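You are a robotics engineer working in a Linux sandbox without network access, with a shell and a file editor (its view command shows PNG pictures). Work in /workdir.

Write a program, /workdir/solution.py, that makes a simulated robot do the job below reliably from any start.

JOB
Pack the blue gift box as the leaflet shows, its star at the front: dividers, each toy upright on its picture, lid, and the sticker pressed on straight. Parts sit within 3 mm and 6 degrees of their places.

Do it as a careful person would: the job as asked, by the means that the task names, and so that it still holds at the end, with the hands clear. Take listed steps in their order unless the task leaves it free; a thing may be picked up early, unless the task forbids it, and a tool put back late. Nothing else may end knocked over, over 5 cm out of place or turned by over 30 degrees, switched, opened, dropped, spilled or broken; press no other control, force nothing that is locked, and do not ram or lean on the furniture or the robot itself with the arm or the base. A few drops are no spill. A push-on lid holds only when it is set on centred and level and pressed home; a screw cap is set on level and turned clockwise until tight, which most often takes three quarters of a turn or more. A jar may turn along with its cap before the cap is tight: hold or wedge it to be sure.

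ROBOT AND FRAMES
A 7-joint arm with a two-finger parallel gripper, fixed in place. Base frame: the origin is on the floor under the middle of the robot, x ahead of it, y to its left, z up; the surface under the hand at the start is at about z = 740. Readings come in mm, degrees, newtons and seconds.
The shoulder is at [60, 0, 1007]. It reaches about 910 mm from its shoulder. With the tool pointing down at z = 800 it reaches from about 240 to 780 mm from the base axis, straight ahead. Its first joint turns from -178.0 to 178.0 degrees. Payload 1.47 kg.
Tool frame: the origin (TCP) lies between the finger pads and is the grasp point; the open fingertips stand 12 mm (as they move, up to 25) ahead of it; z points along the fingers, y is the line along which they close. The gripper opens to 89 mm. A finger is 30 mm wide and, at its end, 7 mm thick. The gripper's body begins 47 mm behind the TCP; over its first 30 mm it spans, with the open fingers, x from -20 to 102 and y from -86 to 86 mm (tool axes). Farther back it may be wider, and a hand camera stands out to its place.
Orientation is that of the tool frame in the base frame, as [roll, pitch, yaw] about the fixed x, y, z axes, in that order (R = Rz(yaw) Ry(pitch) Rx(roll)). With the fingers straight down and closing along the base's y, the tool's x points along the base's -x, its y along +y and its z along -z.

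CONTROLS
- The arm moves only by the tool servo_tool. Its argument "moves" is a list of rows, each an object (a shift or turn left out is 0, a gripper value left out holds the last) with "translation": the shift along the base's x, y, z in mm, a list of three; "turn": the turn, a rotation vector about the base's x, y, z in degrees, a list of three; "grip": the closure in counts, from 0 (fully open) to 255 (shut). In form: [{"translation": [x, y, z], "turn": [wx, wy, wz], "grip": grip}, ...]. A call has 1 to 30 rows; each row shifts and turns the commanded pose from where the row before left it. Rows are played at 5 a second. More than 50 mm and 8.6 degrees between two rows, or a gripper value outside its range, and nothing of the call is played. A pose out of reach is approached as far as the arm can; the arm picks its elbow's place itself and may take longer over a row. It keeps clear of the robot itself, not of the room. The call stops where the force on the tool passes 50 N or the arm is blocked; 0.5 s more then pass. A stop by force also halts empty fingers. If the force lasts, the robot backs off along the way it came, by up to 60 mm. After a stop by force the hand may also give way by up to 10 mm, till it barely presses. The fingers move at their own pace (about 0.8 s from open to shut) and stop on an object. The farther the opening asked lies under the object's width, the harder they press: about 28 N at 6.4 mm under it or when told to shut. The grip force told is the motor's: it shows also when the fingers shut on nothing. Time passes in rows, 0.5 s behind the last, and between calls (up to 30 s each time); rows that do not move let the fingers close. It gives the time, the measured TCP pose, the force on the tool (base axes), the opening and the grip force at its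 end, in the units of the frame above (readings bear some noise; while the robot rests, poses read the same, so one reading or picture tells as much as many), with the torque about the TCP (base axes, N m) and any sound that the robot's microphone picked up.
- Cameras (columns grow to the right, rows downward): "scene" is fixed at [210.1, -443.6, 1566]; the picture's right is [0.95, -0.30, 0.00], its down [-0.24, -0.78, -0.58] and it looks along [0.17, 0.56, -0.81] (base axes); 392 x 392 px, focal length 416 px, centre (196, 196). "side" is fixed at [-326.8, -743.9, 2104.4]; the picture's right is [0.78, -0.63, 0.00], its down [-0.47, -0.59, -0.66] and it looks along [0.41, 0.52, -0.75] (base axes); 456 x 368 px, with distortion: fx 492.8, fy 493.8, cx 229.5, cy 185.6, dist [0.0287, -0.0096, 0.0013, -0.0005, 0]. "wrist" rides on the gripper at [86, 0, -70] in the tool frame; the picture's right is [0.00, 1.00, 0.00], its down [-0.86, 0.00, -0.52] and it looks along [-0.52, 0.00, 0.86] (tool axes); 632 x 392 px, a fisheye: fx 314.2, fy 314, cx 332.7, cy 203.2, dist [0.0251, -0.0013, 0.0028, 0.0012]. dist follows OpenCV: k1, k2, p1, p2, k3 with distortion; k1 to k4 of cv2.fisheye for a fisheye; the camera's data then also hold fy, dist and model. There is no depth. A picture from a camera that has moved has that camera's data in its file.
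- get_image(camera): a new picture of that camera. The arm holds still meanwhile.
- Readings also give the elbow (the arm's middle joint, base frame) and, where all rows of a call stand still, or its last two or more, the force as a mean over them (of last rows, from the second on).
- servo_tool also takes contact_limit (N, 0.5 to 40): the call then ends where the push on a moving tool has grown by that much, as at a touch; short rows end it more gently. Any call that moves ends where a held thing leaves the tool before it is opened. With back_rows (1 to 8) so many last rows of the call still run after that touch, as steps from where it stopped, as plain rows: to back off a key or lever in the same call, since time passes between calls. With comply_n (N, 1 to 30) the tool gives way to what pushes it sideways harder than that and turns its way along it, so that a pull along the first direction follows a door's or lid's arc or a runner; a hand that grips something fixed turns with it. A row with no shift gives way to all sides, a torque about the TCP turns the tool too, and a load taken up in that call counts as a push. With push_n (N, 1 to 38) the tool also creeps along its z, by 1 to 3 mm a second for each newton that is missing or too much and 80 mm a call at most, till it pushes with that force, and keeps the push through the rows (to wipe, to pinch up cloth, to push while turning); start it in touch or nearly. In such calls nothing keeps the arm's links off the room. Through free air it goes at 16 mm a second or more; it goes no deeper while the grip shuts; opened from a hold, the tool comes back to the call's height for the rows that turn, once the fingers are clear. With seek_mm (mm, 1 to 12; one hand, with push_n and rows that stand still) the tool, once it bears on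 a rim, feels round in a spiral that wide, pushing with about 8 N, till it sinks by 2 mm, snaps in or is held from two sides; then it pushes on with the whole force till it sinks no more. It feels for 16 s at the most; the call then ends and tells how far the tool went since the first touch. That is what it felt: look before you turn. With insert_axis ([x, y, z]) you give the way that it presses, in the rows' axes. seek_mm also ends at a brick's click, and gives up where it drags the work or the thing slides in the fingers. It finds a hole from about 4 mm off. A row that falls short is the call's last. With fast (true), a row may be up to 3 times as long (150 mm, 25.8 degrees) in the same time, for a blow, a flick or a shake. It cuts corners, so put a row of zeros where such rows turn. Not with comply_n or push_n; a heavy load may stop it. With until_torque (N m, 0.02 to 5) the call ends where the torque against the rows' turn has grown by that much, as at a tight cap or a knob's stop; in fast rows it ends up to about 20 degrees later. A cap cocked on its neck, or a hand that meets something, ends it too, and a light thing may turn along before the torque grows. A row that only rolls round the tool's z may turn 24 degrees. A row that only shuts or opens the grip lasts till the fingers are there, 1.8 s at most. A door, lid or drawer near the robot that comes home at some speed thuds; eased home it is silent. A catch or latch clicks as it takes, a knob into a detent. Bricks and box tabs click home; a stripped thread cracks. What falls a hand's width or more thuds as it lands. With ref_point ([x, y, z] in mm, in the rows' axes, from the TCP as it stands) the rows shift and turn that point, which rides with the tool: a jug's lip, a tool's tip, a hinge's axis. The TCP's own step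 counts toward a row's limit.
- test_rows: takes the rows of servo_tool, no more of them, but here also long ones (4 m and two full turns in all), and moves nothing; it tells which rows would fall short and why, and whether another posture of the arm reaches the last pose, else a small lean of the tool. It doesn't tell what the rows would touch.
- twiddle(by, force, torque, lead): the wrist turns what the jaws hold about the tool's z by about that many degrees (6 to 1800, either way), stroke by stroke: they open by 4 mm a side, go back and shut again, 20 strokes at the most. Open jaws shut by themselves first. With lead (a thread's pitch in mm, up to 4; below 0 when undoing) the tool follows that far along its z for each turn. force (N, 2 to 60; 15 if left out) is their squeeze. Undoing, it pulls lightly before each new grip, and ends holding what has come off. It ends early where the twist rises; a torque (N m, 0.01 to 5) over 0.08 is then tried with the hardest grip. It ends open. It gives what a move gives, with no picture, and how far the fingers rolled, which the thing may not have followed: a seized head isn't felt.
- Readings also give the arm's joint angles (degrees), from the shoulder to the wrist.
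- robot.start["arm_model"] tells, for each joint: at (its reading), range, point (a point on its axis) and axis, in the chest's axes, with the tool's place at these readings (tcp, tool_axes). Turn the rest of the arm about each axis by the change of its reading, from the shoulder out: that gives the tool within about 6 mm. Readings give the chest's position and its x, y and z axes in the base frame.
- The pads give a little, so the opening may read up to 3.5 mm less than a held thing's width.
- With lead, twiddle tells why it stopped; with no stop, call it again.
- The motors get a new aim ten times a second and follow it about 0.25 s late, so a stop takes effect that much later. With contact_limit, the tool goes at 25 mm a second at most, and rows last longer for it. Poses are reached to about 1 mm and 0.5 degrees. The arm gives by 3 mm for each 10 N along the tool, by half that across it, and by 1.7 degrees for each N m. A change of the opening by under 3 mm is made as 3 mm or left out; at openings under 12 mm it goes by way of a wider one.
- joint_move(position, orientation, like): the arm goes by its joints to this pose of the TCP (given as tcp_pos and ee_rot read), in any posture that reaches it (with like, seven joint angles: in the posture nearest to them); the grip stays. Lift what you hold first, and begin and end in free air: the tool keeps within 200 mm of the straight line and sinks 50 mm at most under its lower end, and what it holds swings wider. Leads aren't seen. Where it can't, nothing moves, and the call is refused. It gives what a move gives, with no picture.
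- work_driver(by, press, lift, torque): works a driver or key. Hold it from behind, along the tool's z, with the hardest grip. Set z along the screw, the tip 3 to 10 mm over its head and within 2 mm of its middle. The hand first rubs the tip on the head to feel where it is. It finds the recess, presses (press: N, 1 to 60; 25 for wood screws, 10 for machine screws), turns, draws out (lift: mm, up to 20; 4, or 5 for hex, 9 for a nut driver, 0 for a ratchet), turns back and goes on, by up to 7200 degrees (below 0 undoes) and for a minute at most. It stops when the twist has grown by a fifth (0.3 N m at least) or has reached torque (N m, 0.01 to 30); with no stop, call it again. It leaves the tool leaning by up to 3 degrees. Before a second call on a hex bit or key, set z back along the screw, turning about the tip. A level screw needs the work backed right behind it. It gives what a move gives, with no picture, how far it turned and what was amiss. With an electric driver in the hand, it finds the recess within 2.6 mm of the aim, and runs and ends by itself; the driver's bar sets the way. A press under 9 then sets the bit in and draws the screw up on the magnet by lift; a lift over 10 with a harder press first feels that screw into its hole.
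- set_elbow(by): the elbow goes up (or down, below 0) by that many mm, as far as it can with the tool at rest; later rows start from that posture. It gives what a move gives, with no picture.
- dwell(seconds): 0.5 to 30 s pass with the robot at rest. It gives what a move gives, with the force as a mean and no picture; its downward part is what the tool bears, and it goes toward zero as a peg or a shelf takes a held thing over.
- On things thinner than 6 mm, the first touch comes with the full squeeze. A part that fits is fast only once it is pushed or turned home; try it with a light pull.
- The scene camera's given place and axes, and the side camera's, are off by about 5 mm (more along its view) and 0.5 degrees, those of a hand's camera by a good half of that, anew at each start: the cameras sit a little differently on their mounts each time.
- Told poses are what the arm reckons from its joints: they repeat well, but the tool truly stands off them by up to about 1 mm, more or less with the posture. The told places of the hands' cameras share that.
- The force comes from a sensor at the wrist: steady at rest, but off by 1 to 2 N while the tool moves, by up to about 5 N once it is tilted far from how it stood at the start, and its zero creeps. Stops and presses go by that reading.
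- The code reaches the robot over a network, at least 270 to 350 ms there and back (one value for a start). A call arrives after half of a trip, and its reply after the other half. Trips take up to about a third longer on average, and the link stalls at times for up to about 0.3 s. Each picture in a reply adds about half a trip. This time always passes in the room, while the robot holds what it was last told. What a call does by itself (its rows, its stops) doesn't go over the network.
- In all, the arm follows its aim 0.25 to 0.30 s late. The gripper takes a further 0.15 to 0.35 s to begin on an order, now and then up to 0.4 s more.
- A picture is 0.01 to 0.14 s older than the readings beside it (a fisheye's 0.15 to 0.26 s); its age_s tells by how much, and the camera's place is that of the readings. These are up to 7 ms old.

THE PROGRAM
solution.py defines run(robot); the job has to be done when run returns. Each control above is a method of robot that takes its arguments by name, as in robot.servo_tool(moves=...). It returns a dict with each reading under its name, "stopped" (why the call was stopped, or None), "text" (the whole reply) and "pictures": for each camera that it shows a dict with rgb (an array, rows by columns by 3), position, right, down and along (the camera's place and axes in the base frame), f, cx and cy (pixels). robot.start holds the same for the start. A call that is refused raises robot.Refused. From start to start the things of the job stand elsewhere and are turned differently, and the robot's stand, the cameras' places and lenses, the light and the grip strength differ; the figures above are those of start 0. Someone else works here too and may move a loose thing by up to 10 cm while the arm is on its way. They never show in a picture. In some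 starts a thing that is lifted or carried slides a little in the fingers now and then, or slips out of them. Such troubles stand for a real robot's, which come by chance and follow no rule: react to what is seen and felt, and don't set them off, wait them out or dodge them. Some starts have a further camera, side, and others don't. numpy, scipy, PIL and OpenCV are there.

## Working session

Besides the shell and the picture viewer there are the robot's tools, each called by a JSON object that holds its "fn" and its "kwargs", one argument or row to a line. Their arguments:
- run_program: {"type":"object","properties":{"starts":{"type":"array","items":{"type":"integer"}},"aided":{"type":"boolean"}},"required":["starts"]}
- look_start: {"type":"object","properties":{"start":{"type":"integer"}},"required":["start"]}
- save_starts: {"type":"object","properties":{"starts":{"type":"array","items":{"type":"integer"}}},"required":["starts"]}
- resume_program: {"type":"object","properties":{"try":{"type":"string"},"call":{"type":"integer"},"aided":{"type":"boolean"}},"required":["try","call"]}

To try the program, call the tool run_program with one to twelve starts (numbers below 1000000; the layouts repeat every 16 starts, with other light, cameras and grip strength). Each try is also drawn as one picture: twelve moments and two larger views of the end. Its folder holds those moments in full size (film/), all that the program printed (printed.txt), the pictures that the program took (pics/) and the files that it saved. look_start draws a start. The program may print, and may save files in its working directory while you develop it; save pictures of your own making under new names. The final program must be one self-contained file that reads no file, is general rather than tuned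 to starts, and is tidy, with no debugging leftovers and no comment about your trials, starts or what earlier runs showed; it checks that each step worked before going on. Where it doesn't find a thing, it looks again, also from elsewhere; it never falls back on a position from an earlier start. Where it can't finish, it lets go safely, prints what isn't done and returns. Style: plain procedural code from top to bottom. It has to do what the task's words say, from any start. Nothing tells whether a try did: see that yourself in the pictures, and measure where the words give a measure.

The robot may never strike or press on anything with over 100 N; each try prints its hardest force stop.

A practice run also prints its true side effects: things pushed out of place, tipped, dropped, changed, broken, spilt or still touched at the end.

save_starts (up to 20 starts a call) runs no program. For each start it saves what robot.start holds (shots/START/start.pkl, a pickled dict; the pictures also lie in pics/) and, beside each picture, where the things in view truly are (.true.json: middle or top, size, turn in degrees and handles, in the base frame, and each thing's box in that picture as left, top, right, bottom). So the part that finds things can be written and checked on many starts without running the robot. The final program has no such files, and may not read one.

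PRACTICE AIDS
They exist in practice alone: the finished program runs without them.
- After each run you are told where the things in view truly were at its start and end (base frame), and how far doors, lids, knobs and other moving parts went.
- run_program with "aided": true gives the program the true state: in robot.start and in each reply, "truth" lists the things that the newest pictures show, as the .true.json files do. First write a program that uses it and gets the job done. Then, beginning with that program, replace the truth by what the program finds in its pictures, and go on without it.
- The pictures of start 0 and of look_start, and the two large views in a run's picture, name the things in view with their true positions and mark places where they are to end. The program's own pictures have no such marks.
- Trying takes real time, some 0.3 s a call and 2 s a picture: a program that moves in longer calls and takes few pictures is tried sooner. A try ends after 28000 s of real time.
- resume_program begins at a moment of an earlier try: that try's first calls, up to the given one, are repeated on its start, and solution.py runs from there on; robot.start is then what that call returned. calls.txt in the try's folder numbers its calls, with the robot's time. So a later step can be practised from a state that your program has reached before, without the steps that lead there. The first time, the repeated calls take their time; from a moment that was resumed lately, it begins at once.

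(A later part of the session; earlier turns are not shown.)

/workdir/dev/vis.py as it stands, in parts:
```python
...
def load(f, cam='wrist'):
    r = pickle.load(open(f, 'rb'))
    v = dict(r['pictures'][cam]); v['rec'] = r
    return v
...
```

```bash
cd /workdir; sed -n 1,420p src/e_steps.py
```

```text
# ---------------------------------------------------------------- finding things

def survey(robot, radius, side):
    """Pictures all round the front of the robot, looking along the arc to one side."""
    open_to(robot, 89)
    angles = sorted(range(-40, 111, 30), reverse=bool(bearing(ARM['pose'][0]) > 35))
    return [look_from(robot, (polar(angle, radius, 315), pointing(angle + 90 * side, -10))) for angle in angles]


def footprints(kind):
    """The ground that the large things cover, where kind is not to be sought."""
    halves = {'box': (88, 79), 'lid': (92, 83), 'sticker': (20, 20)}
    return [(pose, halves[name]) for name, pose in W['seen'].items() if name in halves and name != kind]


def guesses(robot, kind):
    """Places to try for a thing: where it was last seen, then what more and more pictures show."""
    def likely(views):
        return [pose for pose, _ in seek(views, kind, footprints(kind))]

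    last = W['seen'].get(kind)
    yield from [last] if last else likely(W['survey'])[:2 if kind in DIVIDERS else 1]
    open_to(robot, 89)
    near = last[0] if last else ARM['pose'][0]
    yield from likely([look_from(robot, overhead(near, 330, offset, -25)) for offset in (100, -100)])[:1]
    for radius, side in ((430, -1), (560, 1)):
        W['survey'] = survey(robot, radius, side)
        yield from likely(W['survey'])[:2]


def locate(robot, kind, stand, opening):
    """Finds a thing and ends with the hand at stand(pose) above it. Gives its pose as seen from there, and the view."""
    for pose in guesses(robot, kind):
        open_to(robot, opening)
        for _ in range(3):
            guess = pose
            view = look_from(robot, stand(guess))
            pose = refit([view], kind, guess, STANDING, 16)
            if pose is None:
                break
            if np.less_equal(apart(pose, guess), (6, 4)).all():
                return pose, view
    raise Trouble(f'the {kind} was not found')


def study_table(robot):
    """Finds everything. The box is measured from all sides and felt, and with it the camera's mount."""
    W['survey'] = survey(robot, 430, -1)
    for box in guesses(robot, 'box'):
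        views = [look_from(robot, overhead(box[0], *stand)) for stand in
                 ((260, -60, 0), (230, -90, -30), (260, -180, 0), (340, -180, 0), (330, -270, -30), (260, -300, 0))]
        box, agreement, _ = fit_edges(views, box_edges, box, (15, 15, 5, 0, 0, 5, 4, 4, 4, 0.4, 0.4, 0.4), 16)
        W['mount'] = np.zeros(6)
        if agreement > 0.75:
            box = raised(box, press(robot, outward(box, (0, 0, 4)), heading(box[1][:, 0]), 4, 80))
            box, _, _ = fit_edges(views, box_edges, box, (15, 15, 0, 0, 0, 5, 4, 4, 4, 0.4, 0.4, 0.4), 16)
            W['table'] = box[0][2]
            W['seen']['box'], W['cells'] = read_floor(views + W['survey'], box)
            break
    require('box' in W['seen'], 'the box was not found')
    for kind in ['lid', 'sticker', *TOYS]:
        for pose, _ in seek(W['survey'], kind, footprints(kind))[:1]:
            W['seen'][kind] = pose


def front_kept(box):
    """A new pose of the box, with the front that is nearest to the last one."""
    return box[0], box[1] @ about_z(180 * (box[1][:, 0] @ W['seen']['box'][1][:, 0] < 0))


def keep_box(box):
    """Notes a new pose of the box. What is packed goes along."""
    last, box = W['seen']['box'], front_kept(box)
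    packed = {kind: pose for kind, pose in W['seen'].items() if kind in TOYS and within_box(pose[0])}
    W['seen'].update({kind: (outward(box, inward(last, pose[0])), pose[1]) for kind, pose in packed.items()}, box=box)


def find_box(robot):
    keep_box(locate(robot, 'box', lambda box: overhead(box[0], 250, -180, 0), 89)[0])


def box_stayed(view):
    """Notes the box's pose in a view. True where it is about where it was."""
    last = W['seen']['box']
    box = refit([view], 'box', last, STANDING, 16)
    if box:
        keep_box(box)
    return bool(box) and apart(box, last)[0] < 5


def holds(robot, check, *arguments):
    """Makes a check by touch. Where it fails the box may have been moved, so that is found anew for a second one."""
    if check(robot, *arguments):
        return True
    find_box(robot)
    return check(robot, *arguments)


def in_box(x, y, z, yaw):
    """A place in the box's frame, turned by yaw or its opposite, whichever suits the arm."""
    box = W['seen']['box']
    front = heading(box[1][:, 0])
    return np.array([x, y, z], float), about_z(easy_yaw(outward(box, (x, y, z)), front + yaw) - front)


# ---------------------------------------------------------------- taking and placing

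def take(robot, kind, place, grasp, narrowest):
    """Grips the thing at a place from above and lifts it. Its x axis is taken to lie along the fingers' faces."""
    opening = ARM['width']
    travel(robot, raised(grasp, 60))
    move(robot, raised(grasp, 28))
    require(move(robot, grasp, 5, contact_limit=6), f'the fingers met something at the {kind}')
    grip(robot, 0)
    require(narrowest < ARM['width'] < opening - 3, f'the fingers missed the {kind}')
    held = compose(inverse(ARM['aim']), (place, about_z(heading(grasp[1][:, 1]) - 90)))
    along, across = unit(held[1][:, 0] * [1, 0, 1]), np.array([0.0, 1.0, 0.0])
    LOAD.update(kind=kind, narrowest=narrowest, source=grasp,
                held=(held[0] * [1, 0, 1], np.array([along, across, np.cross(along, across)]).T))
    W['fallen'].pop(kind, None)
    lift(robot, 30, 8)
    lift(robot, 45, 20)


def let_go(robot, wider):
    LOAD.clear()
    grip(robot, ARM['width'] + wider)
    lift(robot, 28, 10)
    lift(robot, 50)


def sink(robot, pose):
    """Lowers the tool to a pose and on until it bears. Gives how far above the pose it stopped."""
    if move(robot, raised(pose, 6), 3, contact_limit=5):
        move(robot, raised(pose, -6), 1.5, contact_limit=5)
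    return ARM['pose'][0][2] - pose[0][2]


def free_hand(robot):
    """Sets a load down where it was taken, and leaves the hand above the things. It keeps the sticker."""
    if LOAD.get('kind') == 'sticker':
        lift(robot, 60, 5)
        return
    if LOAD:
        source = LOAD['source']
        lift(robot, max(source[0][2] + 75 - ARM['pose'][0][2], 0), 15)
        travel(robot, raised(source, 75))
        sink(robot, source)
    let_go(robot, 10)


def goal(place):
    """The tool pose that has the load at a place in the box's frame."""
    return compose(compose(W['seen']['box'], place), inverse(LOAD['held']))


def measure_load(view):
    """Corrects the pose of the load in the tool's frame."""
    if LOAD['kind'] not in TOYS:
        spread = (6, 2, 6, 4, 4, 3) if LOAD['kind'] == 'lid' else (6, 1, 0, 0, 0, 0)
        pose = refit([view], LOAD['kind'], compose(view['tool'], LOAD['held']), spread, 24)
        if pose:
            LOAD['held'] = compose(inverse(view['tool']), pose)


def line_up(robot, place, hover):
    """Hovers above a place in the box's frame, and measures from there the load and, unless that hides it, the box."""
    for _ in range(4):
        before = goal(place)
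        view = look_from(robot, raised(before, hover))
        measure_load(view)
        box = W['seen']['box'] if LOAD['kind'] == 'lid' else refit([view], 'box', W['seen']['box'], STANDING, 16)
        if box is None:
            find_box(robot)
        else:
            keep_box(box)
            if apart(goal(place), before)[0] < 12:
                return
    raise Trouble('the box would not stay in place')


def press(robot, place, yaw, force, hover):
    """Presses on a place with the shut fingertips, from a height and back. Gives how far above it they stopped."""
    pose = tips_at(place, pointing(easy_yaw(place, yaw)), 0)
    open_to(robot, 0)
    travel(robot, raised(pose, hover))
    if move(robot, raised(pose, 3), 5, contact_limit=force):
        move(robot, raised(pose, -4 - force * 0.35), 1, contact_limit=force)
    height = ARM['pose'][0][2] - pose[0][2]
    lift(robot, hover - height)
    return height


# ---------------------------------------------------------------- dividers

def divider_grasp(pose):
    return tips_at(pose[0] - 13 * UP, pointing(easy_yaw(pose[0], heading(pose[1][:, 0])), -12), 3)


def slip_between_walls(robot, place):
    """Dips the divider's near end into the box, leads it to the wall and levels it. True where it is between the walls."""
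    corner = np.array([-DIVIDERS[LOAD['kind']][0] / 2, 0, -36])

    def dipped(gap, height, slope):
        axes = turn([0, -slope, 0])
        return goal(compose(place, (corner + [gap, 0, height] - axes @ corner, axes)))

    move(robot, dipped(2.5, 66, 4))
    return follow(robot, [dipped(2.5, 50, 4), dipped(-0.7, 50, 4), dipped(-1.9, 50, 0)], 1.5, contact_limit=5)


def divider_seated(robot, kind, place):
    """Presses near both ends of a divider's place. True where its top edge is felt there."""
    top = compose(W['seen']['box'], place)
    spots = outward(top, grid((27 - DIVIDERS[kind][0] / 2, DIVIDERS[kind][0] / 2 - 27), (0,)))
    return max(abs(press(robot, spot, heading(top[1][:, 0]), 6, 45)) for spot in spots) < 3


def slide_down(robot, place):
    """Lowers the divider from between the walls into its guides. True where it went down."""
    for aside in (0, 0, 0.8, -0.8):
        view = look(robot)
        measure_load(view)
        if not box_stayed(view):
            break
        aim = goal(nudged(place, np.array([0, aside, 0, 0, 0, 0])))
        move(robot, raised(aim, 43), 3, contact_limit=5)
        height = sink(robot, aim)
        if height < 7:
            return True
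        lift(robot, 50 - height, 5)
    return False


def fit_divider(robot, kind, x, y, yaw):
    pose, _ = locate(robot, kind, lambda guess: raised(divider_grasp(guess), 90), 20)
    take(robot, kind, pose[0], divider_grasp(pose), 1.5)
    place = in_box(x, y, 40, yaw)
    for _ in range(3):
        line_up(robot, place, 92)
        if slip_between_walls(robot, place) and slide_down(robot, place):
            let_go(robot, 10)
            require(holds(robot, divider_seated, kind, place), f'a {kind} is not down in its guides')
            return
        lift(robot, 40, 10)
    raise Trouble(f'a {kind} would not go in')


# ---------------------------------------------------------------- toys

def grip_width(kind):
    outline = np.array(TOYS[kind][0])
    return 2 * np.interp(np.arange(GRIP_HEIGHT.get(kind, 37.5), 52), *outline.T, right=0).max()


def obstacles(kind):
    """Points on the upper outlines of what stands about."""
    ring = np.array([about_z(angle)[:, 0] * 15 for angle in range(0, 360, 20)]) + 24 * UP
    shapes = {'box': np.vstack([frame_marks(88, 79), frame_marks(85, 76)]) + 62 * UP,
              'lid': frame_marks(45, 10) + 44 * UP,
              'sticker': np.vstack([frame_marks(22, 28), frame_marks(56, 55) + [0, 52, 0]])}
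    return np.vstack([outward(pose, shapes.get(name, ring)) for name, pose in W['seen'].items() if name != kind])


def clearance(tool, opening, points):
    """How far the hand at a pose stays from the points; below zero where they are in its way."""
    x, y, z = inward(tool, points).T
    tip, half = tip_reach(opening), opening / 2
    parts = ((0, 15, half + 7, tip), (0, 15, half + 13, tip - 8), (0, 18, half + 28, tip - 38), (41, 61, 86, -47))
    gaps = np.array([[abs(x - middle) - long, abs(y) - wide, z - front] for middle, long, wide, front in parts])
    return (np.linalg.norm(np.maximum(gaps, 0), axis=1) + np.minimum(gaps.max(1), 0)).min()


def toy_grasp(kind, pose):
    """The grasp from above, and its opening, that keeps the hand clear of the neighbours and the arm within reach."""
    around = obstacles(kind)
    around = around[np.argsort(np.linalg.norm(around - pose[0], axis=1))[:400]]
    tips = pose[0] + (GRIP_HEIGHT.get(kind, 37.5) - 26) * UP
    front = heading(W['seen']['box'][1][:, 0])
    options = []
    for yaw, pitch, lean, spare in product(range(0, 360, 15), (0, -7, 7, -14, 14, -21, 21, -28), (0, -6, 6), (14, 8)):
        grasp = tips_at(tips, pointing(front + yaw, pitch) @ turn([lean, 0, 0]), grip_width(kind))
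        if abs(roll(grasp)) < 150:
            opening = grip_width(kind) + spare
            strain = max(205 - stretch(grasp), stretch(raised(grasp, 30)) - 638, 0)
            options.append((max(12 - clearance(grasp, opening, around), 0) ** 2 + 3 * strain + abs(pitch)
                            + 5 * abs(lean) - 5 * spare + abs(roll(grasp)) / 30, grasp, opening))
    return min(options, key=lambda option: option[0])[1:]


def find_toy(robot, kind):
    """Looks straight down on a toy. Gives how far it stands from its place in the box."""
    def stand(guess):
        return camera_at(guess[0], 210, pointing(heading(toy_grasp(kind, guess)[0][1][:, 1]) - 90, -15))

    pose, view = locate(robot, kind, stand, 60)
    if within_box(pose[0]) and not box_stayed(view):
        find_box(robot)
    W['seen'][kind] = pose
    return np.linalg.norm(inward(W['seen']['box'], pose[0])[:2] - W['cells'][kind])


def toy_place(kind):
    """A toy's place in the box. The fingers close along a wall, and in a corner they lean away from the other."""
    x, y = W['cells'][kind]
    place = in_box(x, y, 30, 0 if 76 - abs(y) > 85 - abs(x) else 90)
    lean = np.clip(grip_width(kind) / 2 - 10.5, 0, 5) if x and y else 0
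    axes = turn([0, -np.sign(x) * lean, 0])
    return place[0] - 26 * UP + 26 * axes[:, 2], axes @ place[1]


def pack_toy(robot, kind):
    if find_toy(robot, kind) < 2:
        return
    grasp, opening = toy_grasp(kind, W['seen'][kind])
    open_to(robot, opening)
    take(robot, kind, W['seen'][kind][0], grasp, 6)
    place = toy_place(kind)
    for _ in range(2):
        line_up(robot, place, 85)
        move(robot, raised(goal(place), 62))
        height = sink(robot, goal(place))
        if height < 8:
            let_go(robot, 8)
            W['seen'][kind] = compose(W['seen']['box'], (np.array([*W['cells'][kind], 30]), np.eye(3)))
            require(find_toy(robot, kind) < 2, f'the {kind} is not on its picture')
            return
        lift(robot, 70 - height, 10)
    raise Trouble(f'the {kind} would not go in')


# ---------------------------------------------------------------- lid

def lid_grasp(pose):
    """The grasp across the bow's knot, leaning as far as the arm's reach needs."""
    yaw = easy_yaw(pose[0], heading(pose[1][:, 0]))
    for pitch in range(0, -36, -5):
        grasp = tips_at(outward(pose, (0, 0, 25.5 + 15 * np.sin(np.radians(-pitch)))), pointing(yaw, pitch), 19)
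        if stretch(raised(grasp, 30)) < 638:
            break
    return grasp


def lid_seated(robot):
    """Presses on the bow's knot, harder if need be. True where the lid is right down."""
    box = W['seen']['box']
    return any(abs(press(robot, outward(box, (0, 0, 83)), heading(box[1][:, 0]), force, 35)) < 1.5 for force in (20, 36))


def press_lid(robot):
    require(holds(robot, lid_seated), 'the lid is not right down')


def close_lid(robot):
    find_box(robot)
    W['seen']['lid'], _ = locate(robot, 'lid', lambda guess: raised(lid_grasp(guess), 110), 36)
    take(robot, 'lid', W['seen']['lid'][0], lid_grasp(W['seen']['lid']), 12)
    place = in_box(0, 0, 43, 0)
    for aside in ((0, 0), (0, 0), (1, 1), (-1, -1), (1, -1), (-1, 1)):
        line_up(robot, place, 60)
        aim = goal(nudged(place, np.array([*aside, 0, 0, 0, 0])))
        move(robot, raised(aim, 30))
        height = sink(robot, aim)
        if height < 15:
            let_go(robot, 16)
            del W['seen']['lid']
            W['closed'] = True
            return
        lift(robot, 35 - height, 10)
    raise Trouble('the lid would not go on')


# ---------------------------------------------------------------- sticker

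def pinch(frame, along, height, lean):
    """A tool pose with the fingertips over a frame's y axis, their faces across it, leaning to point along it."""
    return compose(frame, tips_at(np.array([0, along, height]), turn([lean, 0, 0]) @ pointing(W['flip']), 3))


def sticker_place(box):
    return compose(front_kept(box), (np.array([53, -47, 65.5]), np.eye(3)))


def over_feeder(sticker):
    """A stand above the sticker, with the hand that way round in which its last joint suits the feeder and the lid."""
    def strain(flip):
        at_feeder, at_lid = (abs(roll((pose[0], pose[1] @ pointing(flip))))
                             for pose in (sticker, sticker_place(W['seen']['box'])))
        return max(at_feeder, at_lid - 30)

    W['flip'] = min((0, 180), key=strain)
    return pinch(sticker, -10, 85, 0)


def peel_sticker(robot):
    """Scoops the overhanging end up on one finger, pinches it and peels the sticker off its feeder."""
    sticker, _ = locate(robot, 'sticker', over_feeder, 32)
    W['seen']['sticker'] = sticker
    open_to(robot, 18)
    move(robot, pinch(sticker, -38, 40, 42))
    require(move(robot, pinch(sticker, -38, -2, 42), 5, contact_limit=8), 'the hand met something at the feeder')
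    follow(robot, [pinch(sticker, -15.6, -2, 42), pinch(sticker, -13, 4, 42)], 2)
    grip(robot, 0)
    move(robot, pinch(sticker, -21, 36, 42), 3)
    follow(robot, [pinch(sticker, -21, 96, 42), pinch(sticker, -21, 110, 10)], 10)
    require(refit([look(robot)], 'sticker', sticker, STANDING, 8) is None, 'the sticker stayed on its feeder')
    LOAD.update(kind='sticker', narrowest=-1, held=(42 * UP, np.eye(3)))


def rolling_out(frame):
    """Tool poses that lay the hanging sticker down while its free edge stays in place."""
    slopes = np.radians([(80, 80), (65, 70), (45, 58), (20, 41), (0, 28), (0, -5)])
    return [pinch(frame, 26.6 - 18.7 * np.cos(pair).sum(), 8.5 + 18.7 * np.sin(pair).sum(), 10) for pair in slopes]


def roll_out(robot):
    """Rolls the sticker out on the lid, anew where it lies off its place. Gives the frame in which it was laid."""
    seat = np.zeros(3), np.eye(3)
```

```bash
cd /workdir; sed -n '421,$p' src/e_steps.py; cat src/f_main.py; cat dev/dbg.py; cat dev/show.sh; cat dev/lib.py; cat dev/mo.py
```

```text
    for _ in range(4):
        keep_box(locate(robot, 'box', lambda box: raised(rolling_out(sticker_place(box))[0], 30), 0)[0])
        frame = compose(sticker_place(W['seen']['box']), seat)
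        path = rolling_out(frame)
        move(robot, raised(path[0], 6))
        follow(robot, path, 2, contact_limit=3)
        view = look(robot)
        laid = box_stayed(view) and refit([view], 'free end', sticker_place(W['seen']['box']), STANDING, 16)
        if laid and np.less(apart(laid, sticker_place(W['seen']['box'])), (1.5, 2.5)).all():
            return frame
        follow(robot, path[-2::-1] + [raised(path[0], 10)], 2)
        seat = compose(inverse(laid), frame) if laid else seat
    raise Trouble('the sticker would not lie on its place')


def lay_sticker(robot):
    """Puts the sticker on the lid. One finger holds it down while the other comes off its glue."""
    if not LOAD:
        peel_sticker(robot)
    frame = roll_out(robot)
    LOAD.clear()
    grip(robot, 18)
    follow(robot, [pinch(frame, -15, 3, 0), pinch(frame, -16, -8, 0)], 1.5, contact_limit=8)
    let_go(robot, 22)


def find_sticker(robot):
    """Looks down on the closed box. Gives the sticker's pose."""
    box, view = locate(robot, 'box', lambda guess: overhead(sticker_place(guess)[0], 220, -180, -15), 89)
    keep_box(box)
    sticker = refit([view], 'sticker', sticker_place(box), STANDING, 16)
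    require(sticker, 'the sticker is not on the lid')
    return sticker


def press_sticker(robot):
    """Presses the sticker on all over, and tries the lid once more."""
    before = find_sticker(robot)
    for spot in outward(before, grid((-7, 7), (20, 7, -7, -20))):
        require(abs(press(robot, spot, heading(before[1][:, 0]), 12, 25)) < 3, 'the sticker was not felt')
    press_lid(robot)
    after = find_sticker(robot)
    require(apart(before, after)[0] < 12, 'the box moved under the fingers')
    return np.less(apart(after, sticker_place(W['seen']['box'])), (3, 6)).all()


# ---------------------------------------------------------------- the job

def persist(robot, step, *arguments):
    """Does a step. Where it goes wrong, frees the hand and tries again."""
    for left in range(5, -1, -1):
        try:
            return step(robot, *arguments)
        except Trouble:
            try:
                free_hand(robot)
            except Trouble:
                let_go(robot, 10)
            if not left:
                raise


def run(robot):
    note(robot.start)
    to_do = ['dividers', 'toys', 'lid', 'sticker']
    try:
        persist(robot, study_table)
        for kind, x, y, yaw in (('long divider', 0, 24.75, 0), ('long divider', 0, -24.75, 0),
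                                ('short divider', 27.75, 0, 90), ('short divider', -27.75, 0, 90)):
            persist(robot, fit_divider, kind, x, y, yaw)
        to_do.remove('dividers')
        # The second round finds any toy that was pushed off its picture in the meantime.
        for kind in 2 * list(W['cells']):
            persist(robot, pack_toy, kind)
        to_do.remove('toys')
        persist(robot, close_lid)
        persist(robot, press_lid)
        to_do.remove('lid')
        persist(robot, lay_sticker)
        require(persist(robot, press_sticker), 'the sticker is not straight on its place')
        print('The gift box is packed.')
    except Trouble as trouble:
        print(f'Not done: {", ".join(to_do)}, because {trouble}.')


# ======== practice wrapper
import pickle, sys, time
np.set_printoptions(precision=1, suppress=True, linewidth=200)
_LOG = open('log.txt', 'w'); _N = {'pic': 0, 'call': 0, 'truth': [], 'all': {}}
def _log(*a): print(*a, file=_LOG, flush=True)
def _p(pose): return None if pose is None else f"{pose[0]} {Rotation.from_matrix(pose[1]).as_euler('xyz', degrees=True)}"
def _chain():
    f = sys._getframe(2); o = []
    while f and f.f_code.co_name not in ('run', '_run'):
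        if f.f_code.co_name[0] not in '<_' and f.f_code.co_name not in ('follow', 'g', 'look', 'look_from', 'persist'): o.append(f.f_code.co_name)
        f = f.f_back
    return '<'.join(o[:3])
def _held():
    T = [t for t in _N['truth'] if LOAD and LOAD['kind'] in t['name']]
    if not T: return ''
    t = min(T, key=lambda t: np.linalg.norm(t['centre'] - outward(ARM['pose'], (0, 0, 30))))
    return f"HELD {t['name']} {inward(ARM['pose'], t['centre'])} tilt {t['tilt']} w {ARM['width']}"
class _Spy:
    def __init__(s, r): s.r = r; s.start = r.start; s.Refused = r.Refused
    def __getattr__(s, n):
        def call(**k):
            _N['call'] += 1
            try: r = getattr(s.r, n)(**k)
            except s.r.Refused as e:
                _N['call'] -= 1; _log('  REFUSED', n, str(e)[:160], k if n == 'joint_move' else ''); raise
            if n == 'get_image':
                name = f"p{_N['pic']:03d}"; _N['pic'] += 1; _N['truth'] = r.get('truth', [])
                pickle.dump(dict(r, p=ARM['pose'][0], R=ARM['pose'][1], width=ARM['width'], W={k: v for k, v in W.items() if k != 'survey'}, LOAD=dict(LOAD), call=_N['call']), open(name + '.pkl', 'wb'))
                _log(f"#{_N['call']} {name}", _chain(), _held())
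            else:
                snd = [l for l in r['text'].split('\n') if 'sound' in l or 'heard' in l]
                _log(f" #{_N['call']} {r['time_s']:.0f}s", _chain(), r['tcp_pos'], 'F', r['contact_force'], 'w', r['width'], 'q', [int(a) for a in r['joint angles']], *(['STOP', r['stopped'][15:50]] if r['stopped'] else []), *snd)
                if snd or (r['stopped'] and 'contact_limit' not in k): print('!', _N['call'], _chain(), LOAD.get('kind'), round(r['tcp_pos'][2]), (r['stopped'] or '')[15:45], *snd)
            return r
        return call
def _wrap(name, fmt):
    if name not in globals(): return
    f = globals()[name]
    def g(*a, **k):
        r = f(*a, **k); _log('   ', name, fmt(r, *a)); return r
    globals()[name] = g
def _tr(kind, pose):
    t = [t for t in _N['truth'] if kind.replace('free end', 'sticker') in t['name']]
    if not t or pose is None: return ''
    t = min(t, key=lambda t: np.linalg.norm(t['centre'] - pose[0])); return f"TRUE {t['centre']} {t['yaw']} tilt {t['tilt']}"
def _rel(kind):
    b = [t for t in _N['truth'] if 'gift box' in t['name']]; t = [t for t in _N['truth'] if kind in t['name']]
    if not b or not t: return None
    box = W['seen']['box']
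    return box[1].T @ (np.array(t[0]['centre']) - b[0]['centre'])
_wrap('refit', lambda r, v, kind, pose, *a: f"{kind} {_p(r)} d {None if r is None else inward(pose, r[0])} q {_N.get('q', 0):.2f} {_tr(kind, r or pose)}")
_wrap('measure_load', lambda r, v: f"{LOAD['kind']} {_p(LOAD['held'])}")
_wrap('seek', lambda r, v, kind, *a: f"{kind} {[(p[0][:2].round().tolist(), round(float(q), 2)) for p, q in r[:3]]}")
_wrap('study_table', lambda r, *a: f"{W['mount']} {_p(W['seen']['box'])} {list(W['cells'])}")
_wrap('find_toy', lambda r, robot, kind: f"{kind} {r:.1f} " + (f"ERR {inward(W['seen']['box'], W['seen'][kind][0])[:2] - W['cells'][kind]} true {None if _rel(kind) is None else _rel(kind)[:2] - W['cells'][kind]}" if r < 30 else ''))
for _n in ('sink', 'press'): _wrap(_n, lambda r, *a: f'{r:.1f}')
for _n in ('slip_between_walls', 'divider_seated', 'lid_seated'): _wrap(_n, lambda r, *a: r)
for _n in ('fit_edges', 'fit_toy'):
    def _g(*a, _f=globals()[_n], **k):
        r = _f(*a, **k); _N['q'] = r[1]; return r
    globals()[_n] = _g
def _sticker(r, *a):
    t = [t for t in _N['truth'] if 'sticker' in t['name']]; b = [t for t in _N['truth'] if 'lid' in t['name']]; R = W['seen']['box'][1]
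    if t and b: print('sticker true', (R.T @ (np.array(t[0]['centre']) - b[0]['centre']) - [53, -47, 0])[:2], int(wrap(t[0]['yaw'] - heading(R[:, 0])).round()), t[0]['foot_top_z'], 'lid', b[0]['foot_top_z'], 'flip', W['flip'], 'lays', _N.get('lays'))
_wrap('press_sticker', _sticker)
def _rf(v, kind, pose, *a, _f=refit):
    r = _f(v, kind, pose, *a)
    if kind == 'free end' or kind == 'sticker' and W['closed'] and within_box(pose[0]): _N.setdefault('lays', []).append(r and inward(pose, r[0])[:2].round(1).tolist())
    return r
refit = _rf
def _toys(robot, _f=close_lid):
    if 'said' not in _N:
        _N['said'] = 1; print('toys', ' '.join(f"{k[:4]} {v}" for k, v in _N['all'].items()), 'table', round(W['table'], 1))
    return _f(robot)
close_lid = _toys
def _ft(robot, kind, _f=find_toy):
    r = _f(robot, kind); e = _rel(kind)
    _N['all'][kind] = f"{r:.1f}/{np.nan if e is None else np.linalg.norm(e[:2] - W['cells'][kind]):.1f}"
    return r
find_toy = _ft
def _init(s, text):
    Exception.__init__(s, text); print('T', _N['call'], text); _log('TROUBLE', text)
Trouble.__init__ = _init
_run = run
def run(robot):
    t = time.process_time()
    try: _run(_Spy(robot))
    except Trouble as e: print('GAVE UP', e)
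    finally: print('cpu', round(time.process_time() - t), 'pics', _N['pic'])
show () 
{ 
    grep -n "" runs/$1/log.txt | sed -E 's/ q \[[^]]*\]//; s/ +/ /g; s/\[ /[/g' | awk -v a="#$2 " -v n=$3 'index($0,a)&&!f{f=1} f&&n-->0' | cut -c1-${4:-165};
    echo
}
import glob,pickle,time,sys
for f in ('a_head','b_vision','c_find'):
    try: exec(compile(open(f'/workdir/src/{f}.py').read(),f,'exec'))
    except FileNotFoundError: pass
np.set_printoptions(precision=2, suppress=True, linewidth=200)
RUNS=sorted(glob.glob('/workdir/runs/01[12]_start*'))
def things(d):
    T={}
    for f in [d+'/start.pkl']+sorted(glob.glob(d+'/sv*.pkl')+glob.glob(d+'/cal*.pkl')):
        for t in pickle.load(open(f,'rb'))['truth']: T[(t['name'],tuple(t['centre']))]=t
    o={}
    for (n,c),t in T.items(): o.setdefault(n.replace('wooden ',''),[]).append(np.r_[c,t['yaw']])
    return o
def lv(f):
    r=pickle.load(open(f if f.endswith('pkl') else f+'.pkl','rb'))
    v=make_view(r['pictures']['wrist'],r['width']); v['raw']=r['pictures']['wrist']['rgb']; v['rec']=r
    return v
def save(f, im): cv2.imwrite('/workdir/v/' + f + '.png', np.ascontiguousarray(im[:, :, ::-1]) if im.ndim == 3 else im)
PAL=np.array([(190,160,110),(255,255,255),(40,40,40),(40,70,200),(250,220,0),(220,20,20),(20,170,40),(0,170,170),(130,40,170),(255,130,200),(255,130,0),(120,70,30),(150,150,150),(230,230,170)],float)
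def paint(v): return np.clip(np.tensordot(v['class']*v['free'],PAL[:len(v['class'])],(0,0)),0,255).astype(np.uint8)
def mont(O,nc,sc=1,name='t'):
    O=list(O)
    while len(O)%nc: O.append(O[0]*0)
    save(name,cv2.resize(np.vstack([np.hstack(O[i:i+nc]) for i in range(0,len(O),nc)]),None,fx=sc,fy=sc,interpolation=cv2.INTER_CUBIC if sc>1 else cv2.INTER_AREA))

def lw(n):
    f=n if n.startswith('/') else '/workdir/runs/'+n; f=f[:-4] if f.endswith('.pkl') else f
    W.update(pickle.load(open(f+'.pkl','rb')).get('W',{})); return lv(f)
def tru(v,kind,near=None):
    T=[t for t in v['rec']['truth'] if kind in t['name']]
    return min(T,key=lambda t:np.linalg.norm(t['centre']-(v['tool'][0] if near is None else near))) if T else None
def piclog(run):
    import re
    return [(m.group(1),l) for l in open(f'/workdir/runs/{run}/log.txt') if (m:=re.match(r'#\d+ (p\d+)',l))]
def draw_toy(im,v,kind,pose,sc=1,off=(0,0),col=(0,255,0)):
    for r in toy_rings(kind)[0]: cv2.polylines(im,[np.int32(((project(v,outward(pose,r))-off+.5)*sc)*16)],True,col,1,cv2.LINE_AA,4)
import pickle,cv2,numpy as np,sys
# usage: mo.py cols scale x0,y0,x1,y1 run/name ...
nc=int(sys.argv[1]); sc=float(sys.argv[2]); c=[int(a) for a in sys.argv[3].split(',')] if ',' in sys.argv[3] else [0,0,632,392]
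def g(n):
    P=pickle.load(open('/workdir/runs/'+n+'.pkl','rb')); P=P['pictures'] if 'pictures' in P else {0:P}
    a=list(P.values())[0]['rgb'][:,:,::-1].copy()
    a=cv2.copyMakeBorder(a,0,392-a.shape[0],0,632-a.shape[1],0)[c[1]:c[3],c[0]:c[2]]
    a=cv2.resize(a,None,fx=sc,fy=sc,interpolation=cv2.INTER_CUBIC if sc>1 else cv2.INTER_AREA)
    cv2.putText(a,n.split('start')[-1],(5,15),0,.5,(0,0,255),1); return a
O=[g(n) for n in sys.argv[4:]]
while len(O)%nc: O.append(O[0]*0)
cv2.imwrite('/workdir/v/t.png',np.vstack([np.hstack(O[i:i+nc]) for i in range(0,len(O),nc)]))
```

View /workdir/start0/pics/000_scene.png

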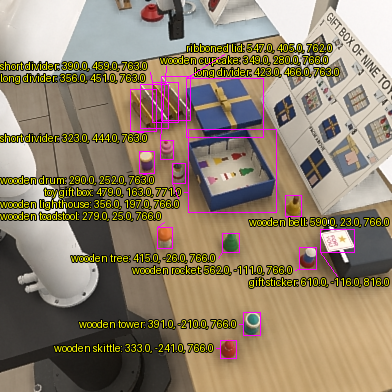

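```bash
cd /workdir; ls runs | tail -12; ls runs/031_start200 | grep -v pkl; grep -n "TROUBLE" runs/031_start20*/log.txt | head -40; python3 - <<'E'
import pickle
s=pickle.load(open('shots/0/start.pkl','rb'))
import json,glob
f=glob.glob('shots/0/pics/*scene.true.json')[0]
for t in json.load(open(f)): print(t)
E
```

```text
029_start6
030_start10
030_start11
030_start13
030_start5
030_start6
031_start200
031_start201
031_start202
031_start203
031_start204
031_start205
calls.txt
film
film.png
log.txt
pics
printed.txt
solution.py
runs/031_start200/log.txt:265:TROUBLE the rocket slipped out of the fingers
runs/031_start200/log.txt:367:TROUBLE the skittle is not on its picture
runs/031_start200/log.txt:547:TROUBLE the cupcake slipped out of the fingers
runs/031_start200/log.txt:592:TROUBLE the arm met something on its way
runs/031_start200/log.txt:671:TROUBLE the cupcake was not found
runs/031_start200/log.txt:748:TROUBLE the cupcake was not found
runs/031_start200/log.txt:827:TROUBLE the cupcake was not found
runs/031_start200/log.txt:906:TROUBLE the cupcake was not found
runs/031_start202/log.txt:450:TROUBLE the fingers missed the tower
runs/031_start202/log.txt:514:TROUBLE the cupcake slipped out of the fingers
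runs/031_start202/log.txt:593:TROUBLE the cupcake was not found
runs/031_start202/log.txt:665:TROUBLE the cupcake was not found
runs/031_start202/log.txt:737:TROUBLE the cupcake was not found
runs/031_start202/log.txt:809:TROUBLE the cupcake was not found
runs/031_start202/log.txt:888:TROUBLE the cupcake was not found
runs/031_start203/log.txt:742:TROUBLE the box was not found
runs/031_start203/log.txt:815:TROUBLE the box was not found
runs/031_start203/log.txt:888:TROUBLE the box was not found
runs/031_start203/log.txt:961:TROUBLE the box was not found
runs/031_start203/log.txt:1034:TROUBLE the box was not found
runs/031_start203/log.txt:1107:TROUBLE the box was not found
runs/031_start204/log.txt:69:TROUBLE the long divider slipped out of the fingers
runs/031_start204/log.txt:312:TROUBLE the tree slipped out of the fingers
runs/031_start204/log.txt:396:TROUBLE the tree was not found
runs/031_start204/log.txt:480:TROUBLE the tree was not found
runs/031_start204/log.txt:564:TROUBLE the tree was not found
runs/031_start204/log.txt:648:TROUBLE the tree was not found
runs/031_start204/log.txt:732:TROUBLE the tree was not found
runs/031_start205/log.txt:323:TROUBLE the tree is not on its picture
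runs/031_start205/log.txt:561:TROUBLE the cupcake is not on its picture
runs/031_start205/log.txt:603:TROUBLE the drum is not on its picture
runs/031_start205/log.txt:617:TROUBLE the fingers met something at the drum
runs/031_start205/log.txt:631:TROUBLE the fingers met something at the drum
runs/031_start205/log.txt:645:TROUBLE the fingers met something at the drum
runs/031_start205/log.txt:659:TROUBLE the fingers met something at the drum
runs/031_start205/log.txt:693:TROUBLE the drum is not on its picture
time_s
things
```

```bash
cd /workdir; . dev/show.sh; sed -n 250,290p runs/031_start200/log.txt | sed -E 's/ q \[[^]]*\]//; s/ +/ /g' | cut -c1-200; echo; sed -n 535,556p runs/031_start200/log.txt | sed -E 's/ q \[[^]]*\]//; s/ +/ /g' | cut -c1-200; echo; sed -n 503,520p runs/031_start202/log.txt | sed -E 's/ q \[[^]]*\]//; s/ +/ /g' | cut -c1-200
```

```text
 press 0.1
 divider_seated True
 #182 350s grip<open_to<locate [460.4, 314.6, 848.5] F [-0.2, -0.5, 0.2] w 59.6
 #183 352s move<lift<travel [460.0, 314.4, 929.9] F [-0.5, -0.9, -0.1] w 59.6
 #184 354s swing<travel<locate [280.9, 299.5, 929.6] F [-0.1, -0.6, 0.8] w 59.6
 #185 355s move<travel<locate [280.3, 299.8, 854.0] F [0.3, -1.0, 0.9] w 59.6
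#186 p028 locate<find_toy<pack_toy 
 refit rocket [316.2 354.4 765.7] [0. 0. 0.] d [-2.3 1.4 0. ] q 0.82 TRUE [316.0, 354.0, 766.0] -98.0 tilt 0
 find_toy rocket 268.9 
 #187 358s grip<open_to<pack_toy [280.4, 299.8, 854.2] F [0.2, -0.8, 1.0] w 36.8
 #188 359s move<travel<take [316.9, 353.3, 862.5] F [-0.7, -0.4, 0.4] w 36.8
 #189 360s move<take<pack_toy [315.4, 354.7, 830.2] F [-0.6, -0.9, 0.2] w 36.8
 #190 362s move<take<pack_toy [316.8, 354.1, 802.5] F [-0.9, -0.1, 0.7] w 36.8
 #191 364s grip<take<pack_toy [316.6, 354.1, 802.6] F [-0.9, -0.3, 0.6] w 21.6
 #192 366s move<lift<take [316.4, 354.3, 832.1] F [-0.5, -0.7, 0.4] w 0.0 STOP 4: the held thing left the tool; th
TROUBLE the rocket slipped out of the fingers
 #193 367s grip<let_go<free_hand [316.5, 354.2, 832.0] F [-0.6, -0.8, 0.3] w 10.0
 #194 368s move<lift<let_go [316.5, 353.8, 860.0] F [-0.5, -0.7, 0.4] w 10.0
 #195 370s move<lift<let_go [316.0, 354.2, 910.2] F [-0.2, -0.8, 0.2] w 10.0
 #196 372s grip<open_to<locate [316.1, 354.2, 910.2] F [-0.4, -0.8, 0.1] w 60.0
 #197 373s move<travel<locate [278.5, 301.0, 854.2] F [-0.6, -0.9, 0.1] w 60.0
#198 p029 locate<find_toy<pack_toy 
 refit rocket [324.7 348.1 765.7] [0. 0. 0.] d [ 8.5 -6.2 0. ] q 0.77 TRUE [324.0, 348.0, 766.0] -100.0 tilt 0
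 #199 375s move<travel<locate [286.5, 294.1, 854.3] F [-0.3, -0.4, 0.7] w 60.0
#200 p030 locate<find_toy<pack_toy 
 refit rocket [324.5 347.6 765.7] [0. 0. 0.] d [-0.2 -0.5 0. ] q 0.82 TRUE [324.0, 348.0, 766.0] -100.0 tilt 0
 find_toy rocket 258.3 
 #201 378s grip<open_to<pack_toy [286.4, 294.3, 854.3] F [-0.3, -0.6, 0.8] w 36.0
 #202 379s move<travel<take [324.3, 347.8, 862.1] F [-0.8, -0.5, 0.0] w 36.0
 #203 380s move<take<pack_toy [323.8, 348.1, 830.4] F [-0.2, -0.5, 0.5] w 36.0
 #204 382s move<take<pack_toy [324.3, 347.8, 801.8] F [-0.1, -0.7, 0.4] w 36.0
 #205 384s grip<take<pack_toy [324.3, 347.8, 802.0] F [-0.2, -0.5, 0.6] w 21.6
 #206 385s move<lift<take [324.3, 347.1, 832.4] F [-0.6, -0.4, 0.0] w 21.6
 #207 387s move<lift<take [324.3, 347.2, 877.5] F [-0.6, -0.9, -0.3] w 21.6
 #208 388s move<lift<travel [324.6, 347.4, 929.4] F [-0.5, -0.8, 0.1] w 21.6
 #209 390s swing<travel<line_up [552.4, 223.4, 929.6] F [-0.9, -1.1, -0.4] w 21.6
 #210 391s move<travel<line_up [551.5, 224.1, 892.6] F [-0.1, -0.7, -0.1] w 21.6
#211 p031 line_up<pack_toy HELD wooden rocket [-0.7 -1. 36.6] tilt 1 w 21.6
 measure_load rocket [ 0. 0. 36.9] [180. 0. 180.]
 refit box [507.1 284.1 739.7] [ 0. 0. -94.8] d [-0.6 0.2 0. ] q 0.99 TRUE [507.0, 285.0, 771.0] -95.0 tilt 0
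 #212 393s move<pack_toy [551.6, 225.3, 868.4] F [-0.3, -1.1, 0.2] w 21.6

#394 p054 locate<find_toy<pack_toy 
 refit cupcake [ 348.3 -202.9 765.7] [0. 0. 0.] d [1.8 0.1 0. ] q 0.88 TRUE [348.0, -203.0, 766.0] -98.0 tilt 0
 find_toy cupcake 503.9 
 #395 707s grip<open_to<pack_toy [291.9, -164.5, 853.9] F [-0.4, -0.1, 0.5] w 36.0
 #396 708s move<travel<take [347.7, -202.1, 862.3] F [-0.6, -0.3, 0.0] w 36.0
 #397 709s move<take<pack_toy [347.1, -201.9, 829.7] F [-0.9, -0.6, 0.5] w 36.0
 #398 712s move<take<pack_toy [346.9, -202.6, 802.2] F [-0.3, -0.4, 0.4] w 36.0
 #399 713s grip<take<pack_toy [347.1, -203.0, 802.2] F [-0.3, -0.7, 0.2] w 21.2
 #400 715s move<lift<take [347.1, -202.7, 832.1] F [-0.8, -0.6, -0.5] w 21.2
 #401 716s move<lift<take [347.9, -202.2, 877.4] F [-0.7, -0.8, -0.3] w 21.2
 #402 718s move<lift<travel [347.3, -202.4, 929.2] F [-0.7, -0.6, -0.1] w 21.2
 #403 719s swing<travel<line_up [452.2, -79.0, 981.0] F [2.3, 17.2, 2.0] w 0.0 STOP left the tool; the commanded pose i heard: thud
TROUBLE the cupcake slipped out of the fingers
 #404 721s grip<let_go<free_hand [448.1, -96.6, 981.8] F [-0.8, -0.8, 0.3] w 10.0
 #405 722s move<lift<let_go [447.8, -96.5, 1009.7] F [-0.8, -0.6, 0.1] w 10.0
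 #406 723s move<lift<let_go [447.8, -96.2, 1059.4] F [-0.4, -1.0, -0.2] w 10.0
 #407 725s grip<open_to<locate [447.9, -96.2, 1059.6] F [-0.5, -1.1, -0.1] w 59.6
 REFUSED joint_move it found no way there; nothing moved {'position': [294.62693079457154, -165.22307723805835, 929.7], 'orientation': [180.0, -14.999999999999996, -34.749376517346086], 'like': [-35.1
 #408 728s move<swing<travel [294.1, -164.4, 928.8] F [-1.0, 0.0, 0.0] w 59.6
 #409 729s move<travel<locate [294.1, -165.0, 854.4] F [-1.0, 0.1, 0.1] w 59.6
#410 p055 locate<find_toy<pack_toy 
 refit cupcake None d None q -1.00 TRUE [578.0, 173.0, 758.0] 122.0 tilt 77

 #374 710s move<travel<locate [279.5, 224.7, 856.4] F [0.3, 0.7, -0.2] w 60.1
#375 p051 locate<find_toy<pack_toy 
 refit cupcake [329.7 267.6 766.3] [0. 0. 0.] d [-0.3 1.1 0. ] q 0.87 TRUE [330.0, 266.0, 766.0] -22.0 tilt 0
 find_toy cupcake 225.9 
 #376 712s grip<open_to<pack_toy [279.6, 224.8, 856.7] F [0.5, 0.5, 0.0] w 36.0
 #377 714s move<travel<take [329.5, 267.5, 862.8] F [0.6, 0.8, 0.3] w 36.0
 #378 715s move<take<pack_toy [329.4, 267.5, 830.8] F [-0.1, 0.3, 0.3] w 36.0
 #379 717s move<take<pack_toy [329.5, 267.8, 803.0] F [0.1, 0.4, 0.6] w 36.0
 #380 719s grip<take<pack_toy [329.3, 267.7, 802.9] F [0.2, 0.6, 0.5] w 21.7
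 #381 721s move<lift<take [329.8, 267.9, 834.0] F [0.5, 0.5, 0.3] w 21.7
 #382 722s move<lift<take [329.3, 267.7, 877.8] F [0.2, 0.5, 0.3] w 0.0 STOP 3: the held thing left the tool; th
TROUBLE the cupcake slipped out of the fingers
 #383 724s grip<let_go<free_hand [329.3, 267.7, 878.1] F [0.1, 0.5, 0.3] w 9.9
 #384 725s move<lift<let_go [329.4, 267.5, 905.9] F [0.2, 0.7, 0.1] w 9.9
 #385 727s move<lift<let_go [329.2, 267.8, 956.3] F [0.4, 0.4, 0.3] w 9.9
 #386 729s grip<open_to<locate [329.2, 267.9, 955.9] F [0.4, 0.3, 0.1] w 59.5
 #387 730s move<travel<locate [279.6, 225.5, 857.1] F [0.5, 0.3, -0.3] w 59.5
#388 p052 locate<find_toy<pack_toy 
```

```bash
cd /workdir; sed -n 55,85p runs/031_start204/log.txt | sed -E 's/ q \[[^]]*\]//; s/ +/ /g' | cut -c1-200; echo;  sed -n 298,320p runs/031_start204/log.txt | sed -E 's/ q \[[^]]*\]//; s/ +/ /g' | cut -c1-200; python3 - <<'E'
import json,glob
f=glob.glob('shots/0/pics/*scene.true.json')[0]
for t in json.load(open(f))['things']: print({k:v for k,v in t.items() if k!='box'})
E
```

```text
 study_table [ 3.5 -0.7 -2.6 0.2 -0.3 0.1] [455. 253.9 740.1] [ 0. 0. -86.5] ['rocket', 'tree', 'skittle', 'toadstool', 'lighthouse', 'bell', 'tower', 'cupcake', 'drum']
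 seek long divider [([396.0, 468.0], 0.66), ([330.0, 483.0], 0.65)]
 #42 90s grip<open_to<locate [454.7, 253.6, 847.2] F [0.7, -0.1, 0.1] w 19.9
 #43 91s move<lift<travel [455.0, 253.7, 930.5] F [0.1, -0.3, -0.2] w 19.9
 #44 93s swing<travel<locate [395.1, 463.9, 929.9] F [0.5, 0.2, -0.2] w 19.9
 #45 94s move<travel<locate [394.9, 462.8, 882.0] F [0.4, -0.2, 0.1] w 19.9
#46 p012 locate<fit_divider 
 refit long divider [397.6 471.4 781.1] [ 0. 0. 85.6] d [ 3.5 -1.3 0. ] q 0.95 TRUE [398.0, 471.0, 763.0] -95.0 tilt 0
 #47 96s move<travel<take [397.5, 466.1, 853.0] F [0.3, 0.1, 0.2] w 19.9
 #48 97s move<take<fit_divider [397.0, 466.1, 820.2] F [0.2, 0.1, -0.1] w 19.9
 #49 99s move<take<fit_divider [397.4, 466.5, 792.4] F [0.0, -0.3, 0.0] w 19.9
 #50 101s grip<take<fit_divider [397.3, 466.4, 792.5] F [0.0, -0.3, 0.1] w 2.9
 #51 102s move<lift<take [396.9, 466.2, 822.7] F [0.2, -0.1, -0.1] w 2.9
 #52 104s move<lift<take [397.7, 466.2, 867.6] F [0.3, -0.3, -0.2] w 0.0 STOP 3: the held thing left the tool; th
TROUBLE the long divider slipped out of the fingers
 #53 105s grip<let_go<free_hand [397.7, 466.2, 867.5] F [0.3, -0.2, -0.2] w 10.1
 #54 107s move<lift<let_go [397.1, 465.8, 895.7] F [0.4, 0.4, 0.1] w 10.1
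 #55 108s move<lift<let_go [397.2, 466.5, 945.3] F [0.3, 0.2, -0.4] w 10.1
 seek long divider [([396.0, 468.0], 0.66), ([330.0, 483.0], 0.65)]
 #56 114s grip<open_to<locate [397.4, 466.6, 945.4] F [0.4, 0.0, -0.3] w 19.9
 #57 116s move<travel<locate [395.6, 462.8, 882.6] F [0.3, -0.1, 0.1] w 19.9
#58 p013 locate<fit_divider 
 refit long divider [396.8 471.7 781.1] [ 0. 0. 85.8] d [ 3.8 -0.5 0. ] q 0.95 TRUE [397.0, 471.0, 763.0] -94.0 tilt 0
 #59 117s move<travel<take [396.3, 466.1, 851.9] F [-0.1, -0.1, -0.3] w 19.9
 #60 118s move<take<fit_divider [396.1, 466.5, 820.6] F [0.2, -0.6, 0.1] w 19.9
 #61 120s move<take<fit_divider [396.5, 466.2, 792.7] F [0.7, -0.4, 0.0] w 19.9
 #62 122s grip<take<fit_divider [396.6, 466.1, 792.8] F [1.0, -0.5, -0.1] w 2.9
 #63 124s move<lift<take [395.9, 466.4, 822.3] F [0.0, -0.7, -0.3] w 2.9
 #64 125s move<lift<take [395.9, 466.2, 867.0] F [0.1, -0.1, -0.4] w 2.9
 #65 126s move<lift<travel [395.8, 465.9, 929.8] F [0.3, 0.2, -0.6] w 2.9
 #66 129s swing<travel<line_up [479.3, 251.5, 930.1] F [0.5, -0.2, 0.0] w 2.9

 #218 398s swing<travel<locate [458.5, 61.7, 930.1] F [0.2, 0.3, 0.4] w 60.0
 #219 399s move<travel<locate [458.3, 61.1, 856.3] F [0.6, -0.4, 0.1] w 60.0
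#220 p031 locate<find_toy<pack_toy 
 refit tree [527.4 67.4 766.1] [0. 0. 0.] d [1.4 0.4 0. ] q 0.96 TRUE [527.0, 67.0, 766.0] -86.0 tilt 0
 find_toy tree 195.3 
 #221 401s grip<open_to<pack_toy [458.4, 61.3, 856.7] F [0.6, -0.4, 0.4] w 31.9
 #222 403s move<travel<take [527.8, 67.4, 863.2] F [1.2, 0.3, 0.3] w 31.9
 #223 404s move<take<pack_toy [527.6, 67.1, 831.7] F [0.6, 0.1, 0.0] w 31.9
 #224 406s move<take<pack_toy [528.0, 67.1, 803.0] F [0.6, -0.1, 0.3] w 31.9
 #225 407s grip<take<pack_toy [527.9, 67.0, 802.9] F [0.5, -0.1, 0.4] w 18.7
 #226 409s move<lift<take [527.2, 67.1, 832.7] F [0.1, -0.3, -0.5] w 18.7
 #227 410s move<lift<take [527.7, 67.0, 878.2] F [0.5, -0.5, 0.0] w 18.7
 #228 411s move<lift<travel [527.5, 68.1, 929.6] F [0.4, 0.2, -0.4] w 18.7
 #229 413s swing<travel<line_up [511.2, 240.3, 929.7] F [-0.9, 2.4, 0.2] w 0.0 STOP left the tool; the commanded pose i
TROUBLE the tree slipped out of the fingers
 #230 414s grip<let_go<free_hand [512.6, 236.2, 929.9] F [0.9, -0.2, -0.1] w 10.1
 #231 416s move<lift<let_go [512.5, 236.0, 958.6] F [0.7, 0.1, 0.2] w 10.1
 #232 417s move<lift<let_go [512.5, 235.9, 1007.0] F [0.8, 0.0, -0.3] w 10.1
 #233 419s grip<open_to<locate [512.6, 235.9, 1007.5] F [0.6, -0.2, -0.2] w 59.5
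 #234 421s swing<travel<locate [459.6, 61.9, 929.9] F [0.5, 0.1, -0.2] w 59.5
 #235 422s move<travel<locate [460.0, 61.8, 856.5] F [0.6, -0.1, -0.2] w 59.5
#236 p032 locate<find_toy<pack_toy 
 refit tree None d None q -1.00 TRUE [500.0, 250.0, 772.0] 26.0 tilt 47
{'name': 'toy gift box', 'centre': [479.0, 163.0, 771.0], 'size': [176.0, 158.0, 62.0], 'yaw': -89.0, 'tilt': 0, 'foot_top_z': [740.0, 802.0]}
{'name': 'long divider', 'centre': [356.0, 451.0, 763.0], 'size': [169.0, 3.0, 36.0], 'yaw': -77.0, 'tilt': 0, 'foot_top_z': [745.0, 781.0]}
{'name': 'short divider', 'centre': [323.0, 444.0, 763.0], 'size': [151.0, 3.0, 36.0], 'yaw': -77.0, 'tilt': 0, 'foot_top_z': [745.0, 781.0]}
{'name': 'long divider', 'centre': [423.0, 466.0, 763.0], 'size': [169.0, 3.0, 36.0], 'yaw': -77.0, 'tilt': 0, 'foot_top_z': [745.0, 781.0]}
{'name': 'short divider', 'centre': [390.0, 459.0, 763.0], 'size': [151.0, 3.0, 36.0], 'yaw': -77.0, 'tilt': 0, 'foot_top_z': [745.0, 781.0]}
{'name': 'wooden skittle', 'centre': [333.0, -241.0, 766.0], 'size': [30.0, 30.0, 53.0], 'yaw': -172.0, 'tilt': 0, 'foot_top_z': [740.0, 793.0]}
{'name': 'wooden tree', 'centre': [415.0, -26.0, 766.0], 'size': [36.0, 36.0, 53.0], 'yaw': -120.0, 'tilt': 0, 'foot_top_z': [740.0, 793.0]}
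{'name': 'wooden rocket', 'centre': [562.0, -111.0, 766.0], 'size': [34.0, 34.0, 53.0], 'yaw': -168.0, 'tilt': 0, 'foot_top_z': [740.0, 793.0]}
{'name': 'wooden bell', 'centre': [590.0, 23.0, 766.0], 'size': [36.0, 36.0, 52.0], 'yaw': 13.0, 'tilt': 0, 'foot_top_z': [740.0, 792.0]}
{'name': 'wooden lighthouse', 'centre': [356.0, 197.0, 766.0], 'size': [32.0, 32.0, 53.0], 'yaw': 69.0, 'tilt': 0, 'foot_top_z': [740.0, 793.0]}
{'name': 'wooden toadstool', 'centre': [279.0, 25.0, 766.0], 'size': [32.0, 32.0, 52.0], 'yaw': -101.0, 'tilt': 0, 'foot_top_z': [740.0, 792.0]}
{'name': 'wooden drum', 'centre': [290.0, 252.0, 763.0], 'size': [32.0, 32.0, 46.0], 'yaw': -27.0, 'tilt': 0, 'foot_top_z': [740.0, 786.0]}
{'name': 'wooden cupcake', 'centre': [349.0, 280.0, 766.0], 'size': [35.0, 35.0, 52.0], 'yaw': -160.0, 'tilt': 0, 'foot_top_z': [740.0, 792.0]}
{'name': 'wooden tower', 'centre': [391.0, -210.0, 766.0], 'size': [31.0, 31.0, 53.0], 'yaw': -69.0, 'tilt': 0, 'foot_top_z': [740.0, 793.0]}
{'name': 'ribboned lid', 'centre': [547.0, 405.0, 762.0], 'size': [184.0, 166.0, 45.0], 'yaw': -90.0, 'tilt': 0, 'foot_top_z': [740.0, 785.0]}
{'name': 'gift sticker', 'centre': [610.0, -116.0, 816.0], 'size': [44.0, 56.0, 0.0], 'yaw': -96.0, 'tilt': 0, 'foot_top_z': [815.0, 816.0]}
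```

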